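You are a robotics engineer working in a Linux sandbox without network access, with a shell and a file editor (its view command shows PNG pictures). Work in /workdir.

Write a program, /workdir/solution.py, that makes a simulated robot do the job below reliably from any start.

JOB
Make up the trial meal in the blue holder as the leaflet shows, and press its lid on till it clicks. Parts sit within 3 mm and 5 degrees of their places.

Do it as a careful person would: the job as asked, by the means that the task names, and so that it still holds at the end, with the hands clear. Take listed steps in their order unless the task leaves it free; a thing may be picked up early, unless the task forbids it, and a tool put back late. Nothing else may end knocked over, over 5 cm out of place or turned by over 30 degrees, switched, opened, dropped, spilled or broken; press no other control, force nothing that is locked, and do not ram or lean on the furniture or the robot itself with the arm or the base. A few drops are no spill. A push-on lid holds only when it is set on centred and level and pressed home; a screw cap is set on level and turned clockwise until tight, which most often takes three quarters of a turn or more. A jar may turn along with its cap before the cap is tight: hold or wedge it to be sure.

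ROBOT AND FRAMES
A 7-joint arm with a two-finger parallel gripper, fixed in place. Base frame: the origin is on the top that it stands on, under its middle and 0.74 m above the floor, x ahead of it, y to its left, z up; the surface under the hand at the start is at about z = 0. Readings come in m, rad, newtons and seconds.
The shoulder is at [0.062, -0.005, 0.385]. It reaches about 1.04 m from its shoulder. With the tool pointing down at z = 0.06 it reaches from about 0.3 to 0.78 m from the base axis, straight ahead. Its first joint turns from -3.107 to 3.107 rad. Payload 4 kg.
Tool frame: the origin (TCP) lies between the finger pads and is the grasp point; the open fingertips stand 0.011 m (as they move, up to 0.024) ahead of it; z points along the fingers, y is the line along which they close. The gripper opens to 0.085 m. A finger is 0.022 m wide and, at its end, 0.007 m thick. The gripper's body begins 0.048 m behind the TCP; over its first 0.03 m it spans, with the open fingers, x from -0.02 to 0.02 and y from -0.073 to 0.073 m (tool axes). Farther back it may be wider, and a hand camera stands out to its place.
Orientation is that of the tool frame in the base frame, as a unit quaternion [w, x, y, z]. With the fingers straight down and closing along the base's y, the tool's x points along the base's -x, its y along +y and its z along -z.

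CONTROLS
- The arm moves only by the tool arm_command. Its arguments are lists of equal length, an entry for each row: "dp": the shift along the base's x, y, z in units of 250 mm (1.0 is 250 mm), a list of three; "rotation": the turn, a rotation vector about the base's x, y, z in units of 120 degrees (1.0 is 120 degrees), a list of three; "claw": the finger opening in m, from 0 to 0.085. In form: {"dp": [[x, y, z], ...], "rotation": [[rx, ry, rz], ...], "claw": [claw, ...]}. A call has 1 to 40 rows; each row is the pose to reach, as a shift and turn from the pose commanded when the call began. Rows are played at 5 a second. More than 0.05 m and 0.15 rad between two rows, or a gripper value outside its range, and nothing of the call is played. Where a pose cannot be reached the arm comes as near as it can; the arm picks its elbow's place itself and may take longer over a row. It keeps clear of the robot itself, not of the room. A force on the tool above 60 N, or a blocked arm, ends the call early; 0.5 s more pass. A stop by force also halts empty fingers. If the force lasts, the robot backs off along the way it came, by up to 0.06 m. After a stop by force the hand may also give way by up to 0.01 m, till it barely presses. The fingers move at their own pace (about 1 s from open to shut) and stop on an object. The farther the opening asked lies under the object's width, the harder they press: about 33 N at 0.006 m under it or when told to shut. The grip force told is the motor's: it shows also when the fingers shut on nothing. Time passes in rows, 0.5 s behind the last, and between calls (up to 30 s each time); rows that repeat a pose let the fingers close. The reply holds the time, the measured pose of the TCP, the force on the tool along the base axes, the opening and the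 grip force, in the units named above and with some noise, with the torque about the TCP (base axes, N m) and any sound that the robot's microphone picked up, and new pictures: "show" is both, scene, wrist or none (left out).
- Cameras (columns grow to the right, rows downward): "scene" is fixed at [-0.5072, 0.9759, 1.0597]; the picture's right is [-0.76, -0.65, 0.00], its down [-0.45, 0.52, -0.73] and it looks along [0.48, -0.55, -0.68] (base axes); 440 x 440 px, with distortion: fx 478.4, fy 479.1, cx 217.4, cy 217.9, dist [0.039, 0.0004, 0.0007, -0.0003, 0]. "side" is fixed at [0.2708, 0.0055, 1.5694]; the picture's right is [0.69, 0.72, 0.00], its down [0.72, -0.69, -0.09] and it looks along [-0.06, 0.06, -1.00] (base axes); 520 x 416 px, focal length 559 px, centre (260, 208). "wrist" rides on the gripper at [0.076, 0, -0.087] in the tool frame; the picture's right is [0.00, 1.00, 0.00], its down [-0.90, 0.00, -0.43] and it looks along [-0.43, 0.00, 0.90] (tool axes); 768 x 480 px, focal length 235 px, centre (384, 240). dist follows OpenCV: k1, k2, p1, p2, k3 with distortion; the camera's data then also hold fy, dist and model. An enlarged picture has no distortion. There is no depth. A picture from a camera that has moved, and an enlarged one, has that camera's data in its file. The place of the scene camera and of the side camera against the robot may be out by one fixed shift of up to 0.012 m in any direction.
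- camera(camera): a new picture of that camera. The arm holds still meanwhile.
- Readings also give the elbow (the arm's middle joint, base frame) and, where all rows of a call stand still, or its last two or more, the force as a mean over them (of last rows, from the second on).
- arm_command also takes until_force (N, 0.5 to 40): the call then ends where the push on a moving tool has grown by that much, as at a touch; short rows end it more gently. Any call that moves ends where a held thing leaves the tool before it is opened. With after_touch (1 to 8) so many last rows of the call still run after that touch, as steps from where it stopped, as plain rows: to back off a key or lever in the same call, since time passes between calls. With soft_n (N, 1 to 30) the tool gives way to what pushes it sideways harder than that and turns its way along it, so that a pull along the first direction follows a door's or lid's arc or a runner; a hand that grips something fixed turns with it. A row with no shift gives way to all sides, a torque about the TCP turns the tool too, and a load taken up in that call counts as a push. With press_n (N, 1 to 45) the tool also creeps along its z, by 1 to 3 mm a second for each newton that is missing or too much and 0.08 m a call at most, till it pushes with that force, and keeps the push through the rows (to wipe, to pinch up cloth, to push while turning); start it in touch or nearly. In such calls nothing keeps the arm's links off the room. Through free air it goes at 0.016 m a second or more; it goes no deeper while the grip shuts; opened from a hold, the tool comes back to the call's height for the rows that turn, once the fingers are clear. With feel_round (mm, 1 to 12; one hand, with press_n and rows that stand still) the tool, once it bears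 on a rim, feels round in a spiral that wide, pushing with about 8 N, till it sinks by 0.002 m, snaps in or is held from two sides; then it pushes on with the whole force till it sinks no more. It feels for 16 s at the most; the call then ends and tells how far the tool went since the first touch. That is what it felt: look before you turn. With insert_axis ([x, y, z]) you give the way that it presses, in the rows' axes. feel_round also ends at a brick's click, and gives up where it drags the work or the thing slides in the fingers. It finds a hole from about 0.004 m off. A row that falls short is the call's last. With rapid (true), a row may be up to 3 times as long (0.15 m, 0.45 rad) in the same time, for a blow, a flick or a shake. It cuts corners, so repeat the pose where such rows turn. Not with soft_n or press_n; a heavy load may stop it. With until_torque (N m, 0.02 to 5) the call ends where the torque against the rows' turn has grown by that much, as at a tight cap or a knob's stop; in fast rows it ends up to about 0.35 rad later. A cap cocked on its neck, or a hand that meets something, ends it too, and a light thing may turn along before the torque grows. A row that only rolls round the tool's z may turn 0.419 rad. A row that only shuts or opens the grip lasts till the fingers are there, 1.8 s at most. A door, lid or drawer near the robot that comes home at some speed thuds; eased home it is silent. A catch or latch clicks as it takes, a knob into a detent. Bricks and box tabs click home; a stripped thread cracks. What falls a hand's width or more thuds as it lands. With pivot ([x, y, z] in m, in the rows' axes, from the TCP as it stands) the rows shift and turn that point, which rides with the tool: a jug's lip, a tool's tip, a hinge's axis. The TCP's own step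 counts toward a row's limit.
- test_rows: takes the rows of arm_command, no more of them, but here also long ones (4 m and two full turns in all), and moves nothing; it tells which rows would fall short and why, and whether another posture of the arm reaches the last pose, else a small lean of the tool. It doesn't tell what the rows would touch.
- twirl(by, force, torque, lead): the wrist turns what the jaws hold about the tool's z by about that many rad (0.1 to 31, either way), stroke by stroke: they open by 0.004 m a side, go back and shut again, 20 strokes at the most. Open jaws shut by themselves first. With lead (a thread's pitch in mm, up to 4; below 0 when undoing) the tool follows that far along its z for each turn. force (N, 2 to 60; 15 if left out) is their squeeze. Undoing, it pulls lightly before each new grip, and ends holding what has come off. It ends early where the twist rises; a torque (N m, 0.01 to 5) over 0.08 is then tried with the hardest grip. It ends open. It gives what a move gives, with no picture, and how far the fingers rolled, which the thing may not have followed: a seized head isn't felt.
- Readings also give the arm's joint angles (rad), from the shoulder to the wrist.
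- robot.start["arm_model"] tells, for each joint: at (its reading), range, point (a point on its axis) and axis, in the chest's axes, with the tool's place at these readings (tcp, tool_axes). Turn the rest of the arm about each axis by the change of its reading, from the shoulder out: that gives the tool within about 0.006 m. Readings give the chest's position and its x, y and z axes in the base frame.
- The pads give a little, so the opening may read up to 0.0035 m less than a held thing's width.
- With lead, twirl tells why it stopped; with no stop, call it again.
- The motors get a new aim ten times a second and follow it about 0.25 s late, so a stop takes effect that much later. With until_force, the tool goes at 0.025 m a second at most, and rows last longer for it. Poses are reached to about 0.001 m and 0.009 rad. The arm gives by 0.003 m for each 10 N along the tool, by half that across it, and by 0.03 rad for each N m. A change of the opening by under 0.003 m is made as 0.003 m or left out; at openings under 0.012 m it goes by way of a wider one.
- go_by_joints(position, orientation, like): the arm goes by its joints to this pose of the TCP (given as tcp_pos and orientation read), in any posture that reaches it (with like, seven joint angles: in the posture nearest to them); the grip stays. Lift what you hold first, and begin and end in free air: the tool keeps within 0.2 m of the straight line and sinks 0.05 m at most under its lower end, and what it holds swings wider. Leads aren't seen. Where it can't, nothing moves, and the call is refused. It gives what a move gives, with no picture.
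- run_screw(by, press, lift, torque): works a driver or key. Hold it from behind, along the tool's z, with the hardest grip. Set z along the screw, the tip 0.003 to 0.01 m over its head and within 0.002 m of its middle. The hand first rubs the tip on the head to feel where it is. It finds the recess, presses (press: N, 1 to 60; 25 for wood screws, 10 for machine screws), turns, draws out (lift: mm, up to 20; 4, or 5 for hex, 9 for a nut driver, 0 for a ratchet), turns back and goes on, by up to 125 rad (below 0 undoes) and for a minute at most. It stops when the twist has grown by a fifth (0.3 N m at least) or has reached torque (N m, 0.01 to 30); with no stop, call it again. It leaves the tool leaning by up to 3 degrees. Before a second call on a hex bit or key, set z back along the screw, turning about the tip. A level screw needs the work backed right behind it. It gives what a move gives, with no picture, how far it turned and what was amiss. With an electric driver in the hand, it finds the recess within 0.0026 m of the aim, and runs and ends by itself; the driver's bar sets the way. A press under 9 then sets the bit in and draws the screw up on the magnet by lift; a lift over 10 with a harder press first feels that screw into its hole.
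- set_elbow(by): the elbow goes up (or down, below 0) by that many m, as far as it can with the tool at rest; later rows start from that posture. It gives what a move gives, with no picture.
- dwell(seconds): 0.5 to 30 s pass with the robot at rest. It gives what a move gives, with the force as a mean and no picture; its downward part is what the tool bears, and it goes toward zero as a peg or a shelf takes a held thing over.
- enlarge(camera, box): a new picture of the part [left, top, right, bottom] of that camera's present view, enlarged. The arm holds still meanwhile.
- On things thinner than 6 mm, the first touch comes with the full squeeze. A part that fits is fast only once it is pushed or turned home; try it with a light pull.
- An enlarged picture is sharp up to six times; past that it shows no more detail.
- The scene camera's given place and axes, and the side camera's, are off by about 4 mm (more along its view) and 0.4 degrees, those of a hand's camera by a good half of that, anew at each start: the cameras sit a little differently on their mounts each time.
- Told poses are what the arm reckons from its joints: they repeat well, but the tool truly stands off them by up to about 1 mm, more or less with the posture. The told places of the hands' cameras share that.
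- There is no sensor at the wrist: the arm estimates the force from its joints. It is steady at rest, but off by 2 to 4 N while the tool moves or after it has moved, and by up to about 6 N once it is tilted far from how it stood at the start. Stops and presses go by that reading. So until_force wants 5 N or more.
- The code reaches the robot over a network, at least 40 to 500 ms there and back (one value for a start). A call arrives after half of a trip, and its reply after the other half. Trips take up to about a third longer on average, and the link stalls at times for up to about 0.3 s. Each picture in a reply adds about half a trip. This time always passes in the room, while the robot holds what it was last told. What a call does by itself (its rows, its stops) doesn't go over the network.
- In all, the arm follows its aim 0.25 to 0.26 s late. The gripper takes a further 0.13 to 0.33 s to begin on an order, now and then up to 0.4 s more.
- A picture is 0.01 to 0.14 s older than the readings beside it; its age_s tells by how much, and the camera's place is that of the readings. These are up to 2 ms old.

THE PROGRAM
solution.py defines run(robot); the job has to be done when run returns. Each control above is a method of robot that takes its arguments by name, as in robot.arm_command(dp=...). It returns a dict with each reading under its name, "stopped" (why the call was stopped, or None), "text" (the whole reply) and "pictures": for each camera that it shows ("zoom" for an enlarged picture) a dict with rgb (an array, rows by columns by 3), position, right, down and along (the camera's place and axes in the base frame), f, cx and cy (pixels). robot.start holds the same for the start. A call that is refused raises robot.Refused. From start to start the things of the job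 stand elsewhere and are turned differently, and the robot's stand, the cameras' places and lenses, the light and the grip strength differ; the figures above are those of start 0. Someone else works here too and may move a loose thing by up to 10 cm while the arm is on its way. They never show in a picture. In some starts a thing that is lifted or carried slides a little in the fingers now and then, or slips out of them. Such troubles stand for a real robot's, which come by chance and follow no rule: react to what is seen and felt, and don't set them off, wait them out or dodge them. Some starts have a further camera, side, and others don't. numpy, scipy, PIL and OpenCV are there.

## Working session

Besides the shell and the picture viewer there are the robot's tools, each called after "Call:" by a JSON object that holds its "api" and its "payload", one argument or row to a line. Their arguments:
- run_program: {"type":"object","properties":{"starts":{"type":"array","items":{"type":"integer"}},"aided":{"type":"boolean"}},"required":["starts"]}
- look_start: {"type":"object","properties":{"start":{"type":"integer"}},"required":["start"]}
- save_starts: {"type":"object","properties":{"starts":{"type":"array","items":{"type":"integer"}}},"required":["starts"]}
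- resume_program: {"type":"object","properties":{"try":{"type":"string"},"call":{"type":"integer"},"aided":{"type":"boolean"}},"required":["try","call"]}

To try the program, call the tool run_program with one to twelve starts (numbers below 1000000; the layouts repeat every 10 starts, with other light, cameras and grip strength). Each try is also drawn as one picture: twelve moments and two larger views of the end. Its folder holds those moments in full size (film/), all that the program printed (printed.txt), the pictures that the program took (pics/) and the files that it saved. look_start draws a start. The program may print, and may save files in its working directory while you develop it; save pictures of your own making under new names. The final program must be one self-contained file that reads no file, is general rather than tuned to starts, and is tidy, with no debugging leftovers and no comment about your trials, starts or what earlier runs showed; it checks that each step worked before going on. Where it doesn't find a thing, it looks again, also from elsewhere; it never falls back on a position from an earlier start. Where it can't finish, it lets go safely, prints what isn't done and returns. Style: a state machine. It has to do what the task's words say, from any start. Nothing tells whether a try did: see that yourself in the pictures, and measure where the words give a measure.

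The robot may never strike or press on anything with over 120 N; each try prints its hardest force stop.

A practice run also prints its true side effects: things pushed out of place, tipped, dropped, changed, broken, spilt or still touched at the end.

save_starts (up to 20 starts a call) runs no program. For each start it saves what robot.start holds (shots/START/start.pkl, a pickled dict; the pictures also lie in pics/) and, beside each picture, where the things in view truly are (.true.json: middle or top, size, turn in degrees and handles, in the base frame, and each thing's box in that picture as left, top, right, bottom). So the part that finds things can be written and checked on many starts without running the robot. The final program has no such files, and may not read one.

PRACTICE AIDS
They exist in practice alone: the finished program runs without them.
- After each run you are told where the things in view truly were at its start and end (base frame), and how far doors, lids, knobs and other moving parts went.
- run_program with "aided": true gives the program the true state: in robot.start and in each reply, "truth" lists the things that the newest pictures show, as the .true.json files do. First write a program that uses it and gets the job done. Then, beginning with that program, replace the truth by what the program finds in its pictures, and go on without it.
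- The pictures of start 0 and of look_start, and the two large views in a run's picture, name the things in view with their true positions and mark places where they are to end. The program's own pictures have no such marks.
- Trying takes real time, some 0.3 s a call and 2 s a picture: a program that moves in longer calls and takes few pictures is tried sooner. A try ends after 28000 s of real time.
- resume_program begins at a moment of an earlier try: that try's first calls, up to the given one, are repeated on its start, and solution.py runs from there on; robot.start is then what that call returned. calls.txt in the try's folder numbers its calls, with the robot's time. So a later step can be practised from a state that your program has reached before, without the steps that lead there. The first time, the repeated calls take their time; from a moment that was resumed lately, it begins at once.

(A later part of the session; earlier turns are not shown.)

```bash
cd /workdir; cat src/1_head.py src/2_things.py src/3_vision.py
```

```text
"""Make up the trial meal in the blue holder and press its lid on.

All lengths are in metres.  A pose of the hand is [x, y, z, heading, lean]: the heading points
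from the fingers to the hand camera, and a positive lean tips the wrist that way.  A flat thing
has a place [x, y, z, yaw]; the tray's own axes are u (to the right, facing the leaflet) and v
(towards the leaflet).
"""
import itertools
from dataclasses import dataclass

import cv2
import numpy as np
from scipy import ndimage
from scipy.spatial.transform import Rotation

UP = np.array([0.0, 0.0, 1.0])


# ---------------------------------------------------------------------------------- geometry

def wrap(angle):
    return (angle + np.pi) % (2 * np.pi) - np.pi


def turn(angle):
    return Rotation.from_rotvec(angle * UP).as_matrix()


def put(points, place):
    """Points given in a thing's own axes, in the base frame."""
    return np.asarray(points) @ turn(place[3]).T + place[:3]


def local(points, place):
    """Points given in the base frame, in a thing's own axes."""
    return (np.asarray(points) - place[:3]) @ turn(place[3])


def corners(*layers):
    """Corners of level rectangles, each given as (half length, half width, height)."""
    return np.array([(i * a, j * b, z) for a, b, z in layers
                     for i, j in ((-1, -1), (1, -1), (1, 1), (-1, 1))])


def rings(*layers, count=32):
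    """Points on level circles, each given as (radius, height)."""
    angles = np.arange(count) * 2 * np.pi / count
    return np.array([(r * np.cos(a), r * np.sin(a), z) for r, z in layers for a in angles])


def apart(a, b):
    """Distance as seen from above."""
    return np.linalg.norm(np.asarray(a)[..., :2] - np.asarray(b)[..., :2], axis=-1)


class Solid:
    """An obstacle: a prism on a rectangle whose outline is blown up by a radius."""

    def __init__(self, centre, half, axes=np.eye(3), radius=0.0):
        self.centre, self.half, self.axes, self.radius = np.array(centre), half, axes, radius

    @classmethod
    def block(cls, place, u, v, top, margin=0.0):
        """The block that spans the ranges u and v of a thing's axes, up to a height in it."""
        half = (np.ptp(u) / 2, np.ptp(v) / 2, top + margin)
        return cls(put((np.mean(u), np.mean(v), 0), place), half, turn(place[3]), margin)

    def distance(self, points):
        x, y, z = np.moveaxis(np.abs((points - self.centre) @ self.axes) - self.half, -1, 0)
        flat = np.hypot(x.clip(0), y.clip(0)) + np.maximum(x, y).clip(None, 0) - self.radius
        return np.hypot(flat.clip(0), z.clip(0)) + np.maximum(flat, z).clip(None, 0)


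# ------------------------------------------------------------------------ the things of the job

HOLDER = corners((0.118, 0.074, 0.0), (0.118, 0.074, 0.023))
HOLDER_FLOOR = 0.008
TRAY = corners((0.101, 0.057, 0.0), (0.107, 0.063, 0.0365), (0.107, 0.063, 0.038))
TRAY_FLOOR, TRAY_RIM, DIVIDER_TOP = 0.004, 0.038, 0.0205
TRAY_INSIDE = (0.099, 0.055)
DIVIDERS = [((0.001, 0.005), (-0.055, 0.055)), ((0.057, 0.061), (-0.055, 0.055)),
            ((-0.099, 0.001), (-0.017, -0.013))]
LID = corners((0.1105, 0.0665, 0.0), (0.1105, 0.0665, 0.008))
LID_RIM = corners((0.1098, 0.0658, 0.004))      # the middle of the band that its skirt shows as
LID_HANDLE, LID_PLATE, LID_TOP = (0.045, 0.011), 0.009, 0.025
LID_SEAT = 0.031            # height of a closed lid's lower edge over the tray's foot
LEAFLET_WIDTH, LEAFLET_LENGTH, LEAFLET_LEAN = 0.42, 0.30, np.radians(30)
WORK_AREA = (0.64, 0.48)    # how far from the holder, along u and v, parts are looked for
GROUND_LEVELS = (0.0, HOLDER_FLOOR, 0.01)   # bare top, holder's floor, mats


@dataclass(eq=False)
class Food:
    name: str
    colour: str         # the picture signal in which it stands out
    body: np.ndarray    # points on its surface, about the middle of its foot
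    hold: float         # finger opening that holds it without a dent
    bite: float         # how far under its top the fingertips take it
    slots: list         # its places (u, v) in the tray

    @property
    def radius(self):
        return self.body[:, 0].max()

    @property
    def height(self):
        return self.body[:, 2].max()


SPHERE = rings(*[(0.015 * np.sin(a), 0.015 - 0.015 * np.cos(a))
                 for a in np.linspace(0, np.pi, 13)], count=24)
COLUMNS = (-0.0823, -0.049, -0.0157)
MEATBALL = Food("meatball", "red", SPHERE, 0.0255, 0.020,
                [(u, v) for v in (0.038, 0.004) for u in COLUMNS])
GRAVY = Food("gravy pellet", "red", rings((0.015, 0.0), (0.014, 0.0175), (0.0125, 0.019)),
             0.0257, 0.010, [(u, -0.036) for u in COLUMNS])
RICE = Food("rice portion", "grain", rings((0.0235, 0.0), (0.0235, 0.022), (0.022, 0.024)),
            0.0436, 0.011, [(0.031, 0.0272), (0.031, -0.0272)])
PEAS = Food("pea portion", "green", rings((0.0155, 0.0), (0.0155, 0.019), (0.013, 0.022)),
            0.0295, 0.011, [(0.080, 0.0363), (0.080, 0.0), (0.080, -0.0363)])
RECIPE = (MEATBALL, GRAVY, RICE, PEAS)      # in the leaflet's order


@dataclass(eq=False)
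class Piece:
    """One portion of food where it was last seen."""
    food: Food
    foot: np.ndarray
    score: float = 0.0
    tilt: tuple = (0.0, 0.0)    # rotation vector about the base's x and y

    @property
    def middle(self):
        return self.foot + UP * self.food.height / 2

    def solid(self, margin=0.002):
        half = (0, 0, self.food.height / 2 + margin)
        return Solid(self.middle, half, radius=self.food.radius + margin)


def walls(place, inside, outside, top, margin):
    (a, b), (c, d) = inside, outside
    spans = [((-c, -a), (-d, d)), ((a, c), (-d, d)), ((-c, c), (-d, -b)), ((-c, c), (b, d))]
    return [Solid.block(place, u, v, top, margin) for u, v in spans]


def holder_solids(place):
    return walls(place, (0.103, 0.059), HOLDER[:, :2].max(0), HOLDER[:, 2].max(), 0.002)


def tray_solids(place):
    return (walls(place, TRAY_INSIDE, TRAY[:, :2].max(0), TRAY_RIM, 0.002)
            + [Solid.block(place, u, v, DIVIDER_TOP, 0.002) for u, v in DIVIDERS]
            + [Solid(place[:3], (*TRAY_INSIDE, TRAY_FLOOR + 0.001), turn(place[3]))])


def lid_solids(place):
    return [Solid(place[:3], (*LID[:, :2].max(0), LID_PLATE + 0.001), turn(place[3]), 0.002),
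            Solid(place[:3], (*LID_HANDLE, LID_TOP + 0.002), turn(place[3]), 0.003)]


def leaflet_solids(place):
    axes = turn(place[3]) @ Rotation.from_rotvec([-LEAFLET_LEAN, 0, 0]).as_matrix()
    side = LEAFLET_WIDTH / 2
    board = Solid(place[:3] + axes @ [0, 0.003, LEAFLET_LENGTH / 2],
                  (side, 0.003, LEAFLET_LENGTH / 2 + 0.012), axes, 0.012)
    return [board, Solid.block(place, (-side, side), (0.0, 0.17), 0.006, 0.005)]


# ------------------------------------------------------------------------------------- vision

CAMERA_AT = np.array([0.0757, 0.0, -0.087])
CAMERA_AXES = np.array([[0, 1, 0], [-0.9027, 0, -0.4302], [-0.4302, 0, 0.9027]])
CAMERA_FOCAL, CAMERA_SIZE = 235.2, np.array([768, 480])
FINGER_ROW = 265    # the fingers show only below this row of the hand camera's picture


class Camera:
    """What is known of the hand camera: its error of mounting and its colour cast."""

    def __init__(self, start):
        told = np.array(start["pictures"]["wrist"]["position"])
        self.shift = told - start["tcp_pos"] - rotation_of(start) @ CAMERA_AT
        self.error = np.zeros(6)
        self.white = np.ones(3, np.float32)


class View:
    """A picture of the hand camera, with the means to go between it and the room."""

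    def __init__(self, picture, camera):
        self.camera, self.rgb = camera, picture["rgb"].astype(np.float32)
        self.focal, self.centre = picture["f"], np.array([picture["cx"], picture["cy"]])
        self.told_axes = Rotation.from_matrix(
            [picture["right"], picture["down"], picture["along"]]).as_matrix()
        self.told_eye = np.array(picture["position"]) - camera.shift
        self.tool_axes = self.told_axes.T @ CAMERA_AXES
        self.tcp = self.told_eye - self.tool_axes @ CAMERA_AT
        self.signals = {}

    @property
    def eye(self):
        return self.told_eye + self.camera.error[:3] @ self.told_axes

    @property
    def axes(self):
        return Rotation.from_rotvec(self.camera.error[3:]).as_matrix() @ self.told_axes

    def pixels(self, points):
        ahead = (points - self.eye) @ self.axes.T
        return self.centre + self.focal * ahead[..., :2] / ahead[..., 2:].clip(1e-3)

    def signal(self, name):
        """A picture in which one kind of surface is high, whatever the light."""
        if name not in self.signals:
            white = self.camera.white
            balanced = np.minimum(self.rgb / white, 250 / white.max())
            r, g, b = cv2.split(cv2.GaussianBlur(balanced, (0, 0), 0.8))
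            total = r + g + b + 30
            self.signals[name] = {
                "red": lambda: ((r - np.maximum(g, b)) - (g - b).clip(0) / 4).clip(0) / total,
                "green": lambda: (g - np.maximum(r, b)).clip(0) / total,
                "blue": lambda: np.minimum(b - g, 2 * (g - r)).clip(0) / total,
                "cream": lambda: 3 * ((np.minimum(r, g) - b) / total).clip(-0.01, 0.03),
                "tint": lambda: (np.maximum(np.maximum(r, g), b) * 3 + 30) / total - 1,
                "light": lambda: np.log(np.minimum(np.minimum(r, g), b) + 20),
                "line": lambda: np.log(total),
                "grain": lambda: grain_of(np.log(total + 120)),
                "dark": lambda: 1 - np.maximum(np.maximum(r, g), b).clip(45) / 255,
            }[name]()
        return self.signals[name]

    def read(self, name, pixels):
        """A signal at these pixels; NaN outside the picture."""
        at = (pixels - 0.5).clip(-9, 9999).astype(np.float32).reshape(-1, pixels.shape[-2], 2)
        values = cv2.remap(self.signal(name), at, None, cv2.INTER_LINEAR,
                           borderMode=cv2.BORDER_CONSTANT, borderValue=np.nan)
        return values.reshape(pixels.shape[:-1])

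    def sample(self, name, points):
        return self.read(name, self.pixels(points))


class Outline:
    """The edge points found in a view near the silhouette of a convex body."""

    def __init__(self, view, body, signal, reach, usable=None):
        self.view = view
        self.scale = view.focal / ((body.mean(0) - view.eye) @ view.axes[2])
        seen = view.pixels(body)
        hull = cv2.convexHull(seen.astype(np.float32), returnPoints=False)[:, 0]
        lengths = np.linalg.norm(seen[np.roll(hull, -1)] - seen[hull], axis=1)
        stations = (np.arange(120) + 0.5) / 120 * lengths.sum()
        side = np.searchsorted(lengths.cumsum(), stations)
        share = 1 - (lengths.cumsum()[side] - stations) / lengths[side]
        self.first, self.second = hull[side], np.roll(hull, -1)[side]
        points = body[self.first] + share[:, None] * (body[self.second] - body[self.first])
        along, outward = self.directions(seen)

        steps = np.linspace(-reach, reach, 49) * self.scale
        band = np.linspace(-0.5, 0.5, 5) * min(lengths.sum() / 120, 0.005 * self.scale)
        comb = (view.pixels(points)[:, None, None] + band[:, None, None] * along[:, None, None]
                + steps[:, None] * outward[:, None, None])
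        profile = view.read(signal, comb).mean(1)
        keep = np.isfinite(profile).all(1) & (True if usable is None else usable(view, points))
        millimetre = 0.001 * self.scale / (steps[1] - steps[0])
        fall = -ndimage.gaussian_filter1d(np.nan_to_num(profile), max(1.0, 0.4 * millimetre),
                                          order=1, mode="nearest")
        if signal == "line":    # clear plastic shows as a band that may be light or dark
            fall = ndimage.gaussian_filter1d(np.sqrt(np.abs(fall)), 2 * millimetre, mode="constant")
        rows, peak = np.arange(len(fall)), fall.argmax(1).clip(1, len(steps) - 2)
        before, at, after = (fall[rows, peak + k] for k in (-1, 0, 1))
        fine = (0.5 * (before - after) / np.minimum(before - 2 * at + after, -1e-9)).clip(-1, 1)
        found = comb[rows, 2, peak] + (fine * (steps[1] - steps[0]))[:, None] * outward
        self.sought = keep.sum()
        keep &= at > 0.2 * np.median(at[keep] if keep.any() else at).clip(1e-5)
        self.found, self.first, self.second = found[keep], self.first[keep], self.second[keep]

    def directions(self, seen):
        along = seen[self.second] - seen[self.first]
        along /= np.linalg.norm(along, axis=1, keepdims=True) + 1e-9
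        return along, np.stack([along[:, 1], -along[:, 0]], 1)

    def misfit(self, body):
        """How far outside the body's silhouette each edge point lies."""
        seen = self.view.pixels(body)
        return ((self.found - seen[self.first]) * self.directions(seen)[1]).sum(1) / self.scale


def fit_body(views, shape, guess, signal, reaches, rough=0.0005, prior=None, usable=None):
    """Fit the parameters of shape(parameters) to its silhouettes in the views.

    The edges are sought anew within each of the reaches.  prior(parameters) may give further
    misfits, in standard deviations.  Returns the parameters and, for the worst view, the share
    of the silhouette that lies on edges.
    """
    values = np.array(guess, float)

    def misfits(trial):
        body = shape(trial)
        return np.concatenate([outline.misfit(body) / rough for outline in outlines]
                              + [prior(trial) if prior else [], (trial - guess) / 0.02])

    for reach in reaches:
        outlines = [Outline(view, shape(values), signal, reach, usable) for view in views]
        count = sum(len(outline.found) for outline in outlines)
        if count < 15:
            return values, 0.0
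        for tolerance in np.geomspace(max(1.0, reach / rough), 1.0, 6):
            now = misfits(values)
            slopes = np.array([misfits(values + step) - now
                               for step in np.eye(len(values)) * 1e-5]).T / 1e-5
            weights = np.ones(len(now))
            weights[:count] = 1 / (1 + (now[:count] / (2 * tolerance)) ** 2)
            values = values - np.linalg.lstsq(slopes * weights[:, None], now * weights)[0]
    body = shape(values)
    return values, min((np.abs(outline.misfit(body)) < 2.5 * rough).sum() / max(outline.sought, 15)
                       for outline in outlines)


class Plan:
    """Views laid on one level grid, as a map of a part of the table."""

    def __init__(self, views, place, half, cell, blinds=()):
        u, v = (np.arange(-h, h + cell / 2, cell) for h in half)
        self.points = put(np.stack(np.broadcast_arrays(u, v[:, None], 0.0), -1), place)
        self.views, self.place, self.half, self.cell = views, place, np.array(half), cell
        self.pixels = []
        for view in views:
            pixels = view.pixels(self.points)
            for blind in blinds:
                shadow = self.cells(view.eye + (blind - view.eye) * (
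                    (view.eye[2] - place[2]) / (view.eye[2] - blind[:, 2:]).clip(0.02)))
                mask = np.zeros(pixels.shape[:2], np.uint8)
                cv2.fillConvexPoly(mask, cv2.convexHull(shadow.astype(np.int32)), 1)
                pixels[mask > 0] = -9
            self.pixels.append(pixels)

    def cells(self, points):
        return (local(points, self.place)[..., :2] + self.half) / self.cell

    def layers(self, name):
        return np.array([view.read(name, pixels) for view, pixels in zip(self.views, self.pixels)])

    def map(self, name):
        return median(self.layers(name))

    def spots(self, layer, radius):
        """How much a disc at each cell stands over nearly all of its surroundings."""
        size = radius / self.cell
        smooth = ndimage.uniform_filter(np.nan_to_num(layer), max(1, round(size / 3)))
        smooth[np.isnan(layer)] = np.nan

        def round_about(distance, count):
            shifts = rings((distance, 0), count=count)
            return np.sort([cv2.warpAffine(smooth, np.array([[1, 0, x], [0, 1, y]]),
                                           smooth.shape[::-1], flags=cv2.INTER_NEAREST,
                                           borderValue=np.nan) for x, y, _ in shifts], axis=0)

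        inside, outside = round_about(0.6 * size, 8), round_about(1.55 * size, 12)
        return inside[1:].mean(0) * 0.5 + inside[1] * 0.5 - outside[8]


def grain_of(picture):
    """Near 1 where a picture has fine detail, and near 0 where it is smooth."""
    detail = np.abs(picture - cv2.GaussianBlur(picture, (0, 0), 2))
    return np.tanh((cv2.GaussianBlur(detail, (0, 0), 2) / 0.007) ** 2)


def median(layers):
    """Median over the first axis that passes over NaN, and is NaN where all are."""
    ordered, count = np.sort(layers, axis=0), np.isfinite(layers).sum(0, keepdims=True)
    middle = [np.take_along_axis(ordered, k.clip(0), 0)[0] for k in ((count - 1) // 2, count // 2)]
    return (middle[0] + middle[1]) / 2


def rotation_of(reading):
    return Rotation.from_quat(np.roll(reading["orientation"], -1)).as_matrix()
```

```bash
cd /workdir; cat src/4_find.py src/5_motion.py
```

```text
# ------------------------------------------------------------------------------ finding things

def white_of(views):
    """The camera's colour cast, from the nearly grey surfaces in the views."""
    rgb = np.concatenate([view.rgb[::6, ::6].reshape(-1, 3) for view in views])
    rgb = rgb[(rgb.min(1) > 50) & (rgb.max(1) < 235) & (rgb.min(1) > 0.7 * rgb.max(1))]
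    return np.median(rgb / rgb.mean(1, keepdims=True), axis=0)


def find_slab(plan, mask, body):
    """Place of the patch of the mask that is most like the body seen from above, or None."""
    mask = cv2.morphologyEx(mask.astype(np.uint8), cv2.MORPH_OPEN, np.ones((3, 3)))
    count, labels, stats, _ = cv2.connectedComponentsWithStats(mask)
    size, best = 2 * body[:, :2].max(0), (0.07, None)
    for label in range(1, count):
        if stats[label, cv2.CC_STAT_AREA] * plan.cell ** 2 > 0.4 * size.prod():
            cells = plan.points[labels == label][:, :2].astype(np.float32)
            (x, y), (a, b), degrees = cv2.minAreaRect(cells)
            miss = np.abs([max(a, b), min(a, b)] - size).sum()
            if miss < best[0]:
                best = (miss, np.array([x, y, 0, np.radians(degrees + 90 * (b > a))]))
    return best[1]


def fit_flat(views, body, place, signal, reaches, rough=0.0005, usable=None):
    """Refine x, y and yaw of a level thing; returns its place and how well it fits."""
    def place_at(values):
        return np.array([values[0], values[1], place[2], values[2] * 10])

    values, fit = fit_body(views, lambda trial: put(body, place_at(trial)),
                           [place[0], place[1], place[3] / 10], signal, reaches, rough,
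                           usable=usable)
    return place_at(values), fit


def leaflet_face(place, margin=0.0):
    """Corners of the leaflet's board, whose place is the middle of its lower edge."""
    slope = np.array([0, np.sin(LEAFLET_LEAN), np.cos(LEAFLET_LEAN)])
    side = np.array([LEAFLET_WIDTH / 2 + margin, 0, 0])
    return put([i * side + k * slope for i in (-1, 1)
                for k in (-margin, LEAFLET_LENGTH + margin)], place)


def find_leaflet(views, holder):
    """Place of the leaning board behind the holder, from its print seen in stereo, or None."""
    plan = Plan(views, np.r_[put((0, 0.33, 0.13), holder), holder[3]], (0.45, 0.3), 0.0012)
    sift, marks = cv2.SIFT_create(), []
    for view, layer in zip(views, plan.layers("line")):
        keys, looks = sift.detectAndCompute(np.nan_to_num(np.exp(layer) / 3.2).astype(np.uint8), None)
        if len(keys) > 1:
            columns, rows = np.round([key.pt for key in keys]).astype(int).T
            marks.append((view.eye, plan.points[rows, columns] - view.eye, looks))
    cloud = [np.empty((0, 3))]
    for (eye_a, rays_a, looks_a), (eye_b, rays_b, looks_b) in itertools.combinations(marks, 2):
        pairs = [(m.queryIdx, m.trainIdx) for m, n in cv2.BFMatcher().knnMatch(looks_a, looks_b, 2)
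                 if m.distance < 0.85 * n.distance]
        if pairs:
            a, b = rays_a[np.array(pairs)[:, 0]], rays_b[np.array(pairs)[:, 1]]
            normal = np.cross(a, b)
            square = (normal ** 2).sum(1) + 1e-12
            met = eye_a + a * ((np.cross(eye_b - eye_a, b) * normal).sum(1) / square)[:, None]
            gap = np.abs(normal @ (eye_b - eye_a)) / np.sqrt(square)
            cloud.append(met[(gap < 0.004) & (met[:, 2] > 0.02) & (met[:, 2] < 0.28)])
    cloud, support, place = np.concatenate(cloud), 11, None
    for yaw in holder[3] + np.radians(np.arange(-45, 46)):
        u, v, z = (cloud @ turn(yaw)).T
        v = v - z * np.tan(LEAFLET_LEAN)
        together = np.abs(v - v[:, None]) < 0.005
        if together.sum(1).max(initial=0) > support:
            on_board = together[together.sum(1).argmax()]
            support = on_board.sum()
            middle = np.percentile(u[on_board], [6, 94]).mean()
            place = np.r_[turn(yaw) @ [middle, np.median(v[on_board]), 0], yaw]
    if place is None:
        return None
    # The board's side edges lie where its white falls off to the table on both sides.
    offsets = np.arange(-0.12, 0.12, 0.002)
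    heights = np.linspace(0.01, 0.12, 12)[:, None] * [0, np.tan(LEAFLET_LEAN), 1]

    def strip(u):
        points = put(heights + (offsets + u)[:, None, None] * [1, 0, 0], place)
        return np.array([view.sample("light", points) for view in views])

    steps = [median(np.moveaxis(strip(side * (LEAFLET_WIDTH / 2 - 0.004))
                                - strip(side * (LEAFLET_WIDTH / 2 + 0.004)), 1, -1
                                ).reshape(-1, len(offsets))) for side in (-1, 1)]
    match = ndimage.gaussian_filter1d(np.nan_to_num(steps).clip(-0.2, 0.2).sum(0), 1)
    return np.r_[put((offsets[match.argmax()], 0, 0), place), place[3]]


def tray_way_round(views, place):
    """The tray's place with its yaw turned so that the dividers lie where they show."""
    def edges(yaw):
        total = 0.0
        for (u0, u1), (v0, v1) in DIVIDERS[1:]:
            lengthwise = u1 - u0 > v1 - v0
            along = np.linspace(-0.035, 0.035, 30)[:, None, None] * [lengthwise, not lengthwise, 0]
            across = np.linspace(-0.004, 0.004, 17)[:, None] * [not lengthwise, lengthwise, 0]
            points = put(along + across + [(u0 + u1) / 2, (v0 + v1) / 2, DIVIDER_TOP - 0.001],
                         np.r_[place[:3], yaw])
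            for view in views:
                total += np.nansum(np.abs(median(np.diff(view.sample("line", points)))))
        return total

    ways = edges(place[3]), edges(place[3] + np.pi)
    return np.r_[place[:3], wrap(place[3] + np.pi * np.argmax(ways))], max(ways) / min(ways)


def find_lid(plan, plain):
    """Place of the faint rectangle of the lid's rim on the plain parts of a plan, or None."""
    layers = plan.layers("line")
    half, best = (LID[:, :2].max(0) - 0.001) / plan.cell, (0.0, None)
    slopes = [np.gradient(layers, axis=axis) for axis in (2, 1)]
    tensor = np.dstack([np.nan_to_num(median(a * b / (slopes[0] ** 2 + slopes[1] ** 2 + 2e-4)))
                        for a, b in itertools.combinations_with_replacement(slopes, 2)])
    tensor = cv2.GaussianBlur(tensor, (0, 0), 0.002 / plan.cell)
    side = int(np.hypot(*plain.shape))
    stack = np.dstack([tensor[..., 0] - tensor[..., 2], 2 * tensor[..., 1], plain]).astype(np.float32)
    for yaw in np.radians(np.arange(0, 180, 2.0)):
        back = np.c_[turn(yaw)[:2, :2], plan.half / plan.cell - turn(yaw)[:2, :2].sum(1) * side / 2]
        turned = cv2.warpAffine(stack, back, (side, side), flags=cv2.WARP_INVERSE_MAP + 1)
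        crosswise = turned[..., 0] * np.float32(np.cos(2 * yaw)) + turned[..., 1] * np.float32(np.sin(2 * yaw))
        length, width = (1.9 * half).astype(int)
        ends, sides = cv2.blur(crosswise, (1, width)), cv2.blur(-crosswise, (length, 1))
        four = [np.roll(ends, round(k * half[0]), 1) for k in (-1, 1)] \
            + [np.roll(sides, round(k * half[1]), 0) for k in (-1, 1)]
        score = np.prod(np.clip(four, 0.003, None), axis=0) ** 0.25
        score *= cv2.blur(turned[..., 2], (length, width)) > 0.8
        row, column = np.unravel_index(score.argmax(), score.shape)
        if score.max() > best[0]:
            centre = (back @ [column, row, 1]) * plan.cell - plan.half
            best = (score.max(), np.r_[put(np.r_[centre, 0], plan.place)[:2], 0, plan.place[3] + yaw])
    return best[1], best[0]


def find_mats(plan):
    """The strongly coloured boards that parts lie on, as obstacles."""
    coloured = (plan.map("tint") > 0.25) & ~(plan.map("blue") > 0.06)
    coloured = cv2.morphologyEx(coloured.astype(np.uint8), cv2.MORPH_CLOSE, np.ones((3, 3)))
    wider_than_food = np.ones((round(0.04 / plan.cell),) * 2)
    count, labels, stats, _ = cv2.connectedComponentsWithStats(
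        cv2.morphologyEx(coloured, cv2.MORPH_OPEN, wider_than_food))
    mats = []
    for label in range(1, count):
        (x, y), (a, b), degrees = cv2.minAreaRect(plan.points[labels == label][:, :2].astype(np.float32))
        if 0.09 < min(a, b) and max(a, b) < 0.32:
            mats.append(Solid((x, y, 0), (a / 2, b / 2, GROUND_LEVELS[-1] + 0.001),
                              turn(np.radians(degrees)), 0.003))
    return mats


def find_pieces(plan):
    """The portions of food that show in a plan, the plainest first."""
    pieces = []
    for food in (MEATBALL, PEAS, RICE):
        if food is RICE:
            score = median(np.array([plan.spots(light, food.radius).clip(-0.25, 0.3) / 5
                                     + plan.spots(cream, food.radius).clip(-0.02)
                                     for light, cream in zip(plan.layers("light"), plan.layers("cream"))]))
        else:
            score = plan.spots(plan.map(food.colour), food.radius)
        score = cv2.GaussianBlur(np.nan_to_num(score), (0, 0), 0.002 / plan.cell)
        peaks = (score == ndimage.maximum_filter(score, round(1.5 * food.radius / plan.cell))) & (score > 0.03)
        for row, column in np.argwhere(peaks):
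            foot = plan.points[row, column] * [1, 1, 0]
            if all(apart(foot, piece.foot) > 0.02 for piece in pieces):
                pieces.append(Piece(food, foot, score[row, column]))
    return sorted(pieces, key=lambda piece: -piece.score)


def body_of(food, foot, tilt=(0, 0)):
    middle = UP * food.height / 2
    return Rotation.from_rotvec([*tilt, 0]).apply(food.body - middle) + middle + foot


def fit_piece(views, food, foot, level=None, usable=None):
    """A portion fitted to its silhouettes, upright on a level or, with none given, lying freely."""
    reaches = (0.009, 0.004, 0.0025)
    if level is not None:
        values, fit = fit_body(views, lambda xy: food.body + np.r_[xy, level], foot[:2],
                               food.colour, reaches, usable=usable)
        return Piece(food, np.r_[values, level], fit)
    values, fit = fit_body(views, lambda v: body_of(food, v[:3], v[3:] * 50), np.r_[foot, 0, 0],
                           food.colour, reaches, prior=lambda v: v[3:] / 0.002, usable=usable)
    return Piece(food, values[:3], fit, tuple(values[3:] * 50 * (food is not MEATBALL)))


# ------------------------------------------------------------------------------------- motion

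SHOULDER = np.array([0.06, 0.0, 0.385])
UPPER_ARM, FOREARM, HAND_LENGTH = 0.4208, 0.3143, 0.3095
OPEN = 0.085
STAND = corners((0.11, 0.17, 0.07), (0.11, 0.17, 0.10)) + [0.01, 0.04, 0]
ROBOT = [Solid((0.01, 0.04, 0.085), (0.11, 0.17, 0.021), radius=0.006),     # plate of the stand
         Solid((0.01, 0.0, 0.0), (0, 0, 0.07), radius=0.115),               # its pedestal
         Solid((0.06, 0.0, 0.2), (0, 0, 0.25), radius=0.07),                # the arm's foot
         Solid((-0.045, 0.175, 0.5), (0, 0, 0.4), radius=0.045)]            # the mast


class Trouble(Exception):
    """A step did not go as it should."""


def tip(width):
    """How far the fingertips stand ahead of the TCP at this opening."""
    return np.sqrt(0.05715 ** 2 - (width / 2 - 0.006) ** 2) - 0.03315


def hand_balls(width):
    """Balls (x, y, z, radius) in tool axes that stand for the hand at this opening."""
    pad, end = width / 2, tip(width)
    finger = [(x, pad + y, end - z, 0.0) for x in np.linspace(-0.011, 0.011, 7)
              for y, z in ((0, 0), (0.0065, 0), (0.0132, 0.010), (0.0132, 0.020))]
    side = finger + [(0, pad + 0.008, end - 0.028, 0.012), (0, pad + 0.020, end - 0.046, 0.016),
                     (0, pad / 2 + 0.036, -0.052, 0.020), (0, 0.050, -0.076, 0.022),
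                     (0, 0.018, -0.068, 0.022), (0.045, 0.022, -0.157, 0.038)]
    middle = [(0, 0, -0.112, 0.042), (-0.030, 0, -0.102, 0.030), (0.082, 0, -0.092, 0.021),
              (0.066, 0, -0.120, 0.028), (0, 0, -0.17, 0.05), (0, 0, -0.23, 0.05),
              (0, 0, -0.30, 0.058)]
    return np.array(side + [(x, -y, z, r) for x, y, z, r in side] + middle)


def hand_axes(poses):
    """The tool's axes, as columns, at these poses."""
    heading, lean = np.asarray(poses)[..., 3], np.asarray(poses)[..., 4]
    ch, sh, cl, sl = np.cos(heading), np.sin(heading), np.cos(lean), np.sin(lean)
    rows = ((ch * cl, sh, -ch * sl), (sh * cl, -ch, -sh * sl), (-sl, 0 * sl, -cl))
    return np.stack([np.stack(row, -1) for row in rows], -2)


def polar(poses):
    """Poses as bearing and distance from the arm's axis, height, roll against the bearing, lean."""
    x, y, z, heading, lean = np.moveaxis(np.asarray(poses), -1, 0)
    bearing = np.arctan2(y, x - SHOULDER[0])
    return np.stack([bearing, np.hypot(y, x - SHOULDER[0]), z, wrap(heading - bearing), lean], -1)


def unpolar(states):
    bearing, distance, z, roll, lean = np.moveaxis(np.asarray(states), -1, 0)
    return np.stack([SHOULDER[0] + distance * np.cos(bearing), distance * np.sin(bearing), z,
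                     bearing + roll, lean], -1)


def poses_with(tool_point, targets, headings, leans):
    """All poses, for the given headings and leans, that bring a tool point to a target."""
    targets = np.reshape(targets, (-1, 3))
    which, heading, lean = (a.ravel() for a in np.meshgrid(range(len(targets)), headings, leans))
    poses = np.c_[targets[which], heading, lean]
    poses[:, :3] -= hand_axes(poses) @ tool_point
    return poses


def raised(poses, by):
    return poses + np.multiply.outer(by, [0, 0, 1, 0, 0])


def posture(poses):
    """Joint angles for these poses with the elbow upright (rough, where the hand leans aside)."""
    fingers = hand_axes(poses)[..., 2]
    x, y, z = np.moveaxis(poses[..., :3] - HAND_LENGTH * fingers - SHOULDER, -1, 0)
    bearing, span = np.arctan2(y, x), np.sqrt(x * x + y * y + z * z)
    elbow = np.arccos(((span ** 2 - UPPER_ARM ** 2 - FOREARM ** 2)
                       / (2 * UPPER_ARM * FOREARM)).clip(-1, 1))
    shoulder = np.arccos(z / span) - np.arctan2(FOREARM * np.sin(elbow),
                                                UPPER_ARM + FOREARM * np.cos(elbow))
    outward = fingers[..., 0] * np.cos(bearing) + fingers[..., 1] * np.sin(bearing)
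    wrist = np.pi / 2 + np.arctan2(-fingers[..., 2], outward) - shoulder - elbow
    zero = 0 * bearing
    return np.stack([bearing, shoulder, zero, elbow, zero, wrist, wrap(poses[..., 3] - bearing)], -1)


def reachable(poses, spare=0.0):
    """Whether the arm gets to these poses, with so many radians to spare at its joints."""
    _, _, _, elbow, _, wrist, roll = np.moveaxis(posture(poses), -1, 0)
    return ((elbow > 0.22 + 2 * spare) & (elbow < 2.51 - spare) & (np.abs(wrist) < 2.0 - spare)
            & (np.maximum(np.abs(roll), np.abs(polar(poses)[..., 3])) < 2.8 - spare))


def clearance(poses, balls, solids):
    """Least distance of the balls, riding with the tool, from the table and the solids."""
    points = poses[..., None, :3] + balls[:, :3] @ np.swapaxes(hand_axes(poses), -1, -2)
    gaps = points[..., 2] - balls[:, 3]
    lowest = gaps.reshape(-1, len(balls)).min(0)
    for solid in solids:
        top = solid.centre[2] + np.abs(solid.axes[2]) @ solid.half + solid.radius * (solid.axes[2, 2] < 1)
        low = lowest < top + 0.02
        gaps[..., low] = np.minimum(gaps[..., low],
                                    solid.distance(points[..., low, :]) - balls[low, 3])
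    return gaps.min(-1)


def rows_through(stations, step=0.036):
    """Poses a row apart along polar stations, with a gentle start and stop."""
    stations = np.array(stations)
    legs = np.diff(stations, axis=0)
    sweep = legs[:, 0] * np.maximum(stations[1:, 1], stations[:-1, 1])
    shifts = np.linalg.norm([sweep, legs[:, 1], legs[:, 2]], axis=0) / step
    turns = np.maximum(np.hypot(legs[:, 0] + legs[:, 3], legs[:, 4]), np.abs(legs[:, 0])) / 0.125
    marks = np.r_[0, np.cumsum(np.maximum(shifts, turns) + 1e-6)]
    count = np.arange(1, np.ceil(marks[-1]) + 3)
    pace = np.minimum(np.minimum(count, count[::-1]) / 3 + 0.1, 1).cumsum()
    return unpolar(np.array([np.interp(pace / pace[-1] * marks[-1], marks, column)
                             for column in stations.T]).T)


def route(start, goal, balls, solids):
    """Rows of the shortest way found from start to goal that keeps the balls off the solids."""
    a, b = polar(start), polar(goal)
    needed = min(0.004, clearance(np.array([start, goal]), balls, solids).min() - 0.001)
    ways = [[a, b]]
    for distance, rise in itertools.product((None, 0.3, 0.38, 0.48), (0, 0.05, 0.12, 0.22, 0.32)):
        def via(state, roll=None):
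            return np.array([state[0], distance or state[1], max(state[2], min(a[2], b[2]) + rise),
                             state[3] if roll is None else roll, state[4]])

        ways += [[a, via(a), b], [a, via(b), b], [a, via((a + b) / 2), b], [a, via(a), via(b), b],
                 [a, via(a, b[3]), b], [a, via(b, a[3]), b], [a, via(a), via(b, a[3]), via(b), b],
                 [a, via(a), via(a, b[3]), via(b), b]]
    for way in sorted(ways, key=lambda way: len(rows_through(way, 0.02))
                      + 60 * max(state[2] for state in way) + len(way)):
        rows = rows_through(way, 0.015)
        if (reachable(rows) | ~reachable(start)).all() \
                and clearance(rows, balls, solids).min() >= needed:
            return rows_through(way)
    raise Trouble("no free way for the hand")


class Arm:
    """Plays poses as rows, and keeps track of the pose that is commanded."""

    def __init__(self, robot):
        self.robot, self.claw, self.reading = robot, OPEN, robot.start
        self.take_measured()

    def take_measured(self):
        self.at, self.axes = self.tcp, rotation_of(self.reading)

    @property
    def tcp(self):
        return np.array(self.reading["tcp_pos"])

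    @property
    def pose(self):
        heading = np.arctan2(self.axes[0, 1], -self.axes[1, 1])
        return np.r_[self.at, heading, np.arcsin(-self.axes[2, 0])]

    def play(self, poses, **options):
        """Play the poses; returns why the robot stopped early, or None."""
        poses = np.array(poses)
        while len(poses):
            axes = hand_axes(poses[:40])
            turns = Rotation.from_matrix(axes @ self.axes.T).as_rotvec()
            count = np.r_[np.linalg.norm(turns, axis=1) > 2.8, True].argmax()
            self.reading = self.robot.arm_command(
                dp=((poses[:count, :3] - self.at) / 0.25).tolist(),
                rotation=(turns[:count] / np.radians(120)).tolist(),
                claw=[float(self.claw)] * count, **options)
            self.at, self.axes, poses = poses[count - 1, :3], axes[count - 1], poses[count:]
            if self.reading["stopped"] or "out of reach" in self.reading["text"]:
                self.take_measured()
                return self.reading["stopped"] or "out of reach"
        return None

    def follow(self, rows, exact=False):
        """Play rows through free air, and make sure that the hand has got to the last."""
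        goal = rows[-1]
        for _ in range(3):
            stopped = self.play(list(rows) + [goal])
            if stopped:
                raise Trouble(stopped)
            turned = Rotation.from_matrix(rotation_of(self.reading) @ self.axes.T).magnitude()
            miss = max(np.linalg.norm(self.tcp - self.at), turned / 15)
            if miss < (0.0006 if exact else 0.002):
                return
            self.play([goal])
            self.take_measured()
            rows = self.line(goal)
        if miss > 0.003:
            raise Trouble("the hand does not get to its pose")

    def line(self, goal, step=0.02):
        return rows_through([polar(self.pose), polar(goal)], step)

    def rise(self, by):
        self.follow(self.line(raised(self.pose, by)))

    def touch(self, goal, force=6.0, step=0.005):
        """Go to the goal slowly; returns whether the hand met something on the way."""
        start = self.pose
        count = int(np.linalg.norm(goal[:3] - start[:3]) / step) + 1
        change = np.r_[goal[:3] - start[:3], wrap(goal[3:] - start[3:])]
        stopped = self.play([start + change * k / count for k in range(1, count + 1)],
                            until_force=force)
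        if stopped and "left the tool" in stopped:
            raise Trouble(stopped)
        return bool(stopped)

    def grip(self, width):
        """Drive the fingers to this opening; returns the opening and the force they then have."""
        self.claw = width
        for _ in range(3):
            if not self.play([self.pose] * 3):
                break
        return self.reading["gripper_width"], self.reading["grip_force"]

    def straighten(self):
        """Bring the elbow back upright, with the hand where it is."""
        pose = self.pose
        quaternion = np.roll(Rotation.from_matrix(hand_axes(pose)).as_quat(), 1)
        try:
            self.reading = self.robot.go_by_joints(position=pose[:3].tolist(),
                                                   orientation=quaternion.tolist(),
                                                   like=posture(pose).tolist())
        except self.robot.Refused:
            return
        self.take_measured()
```

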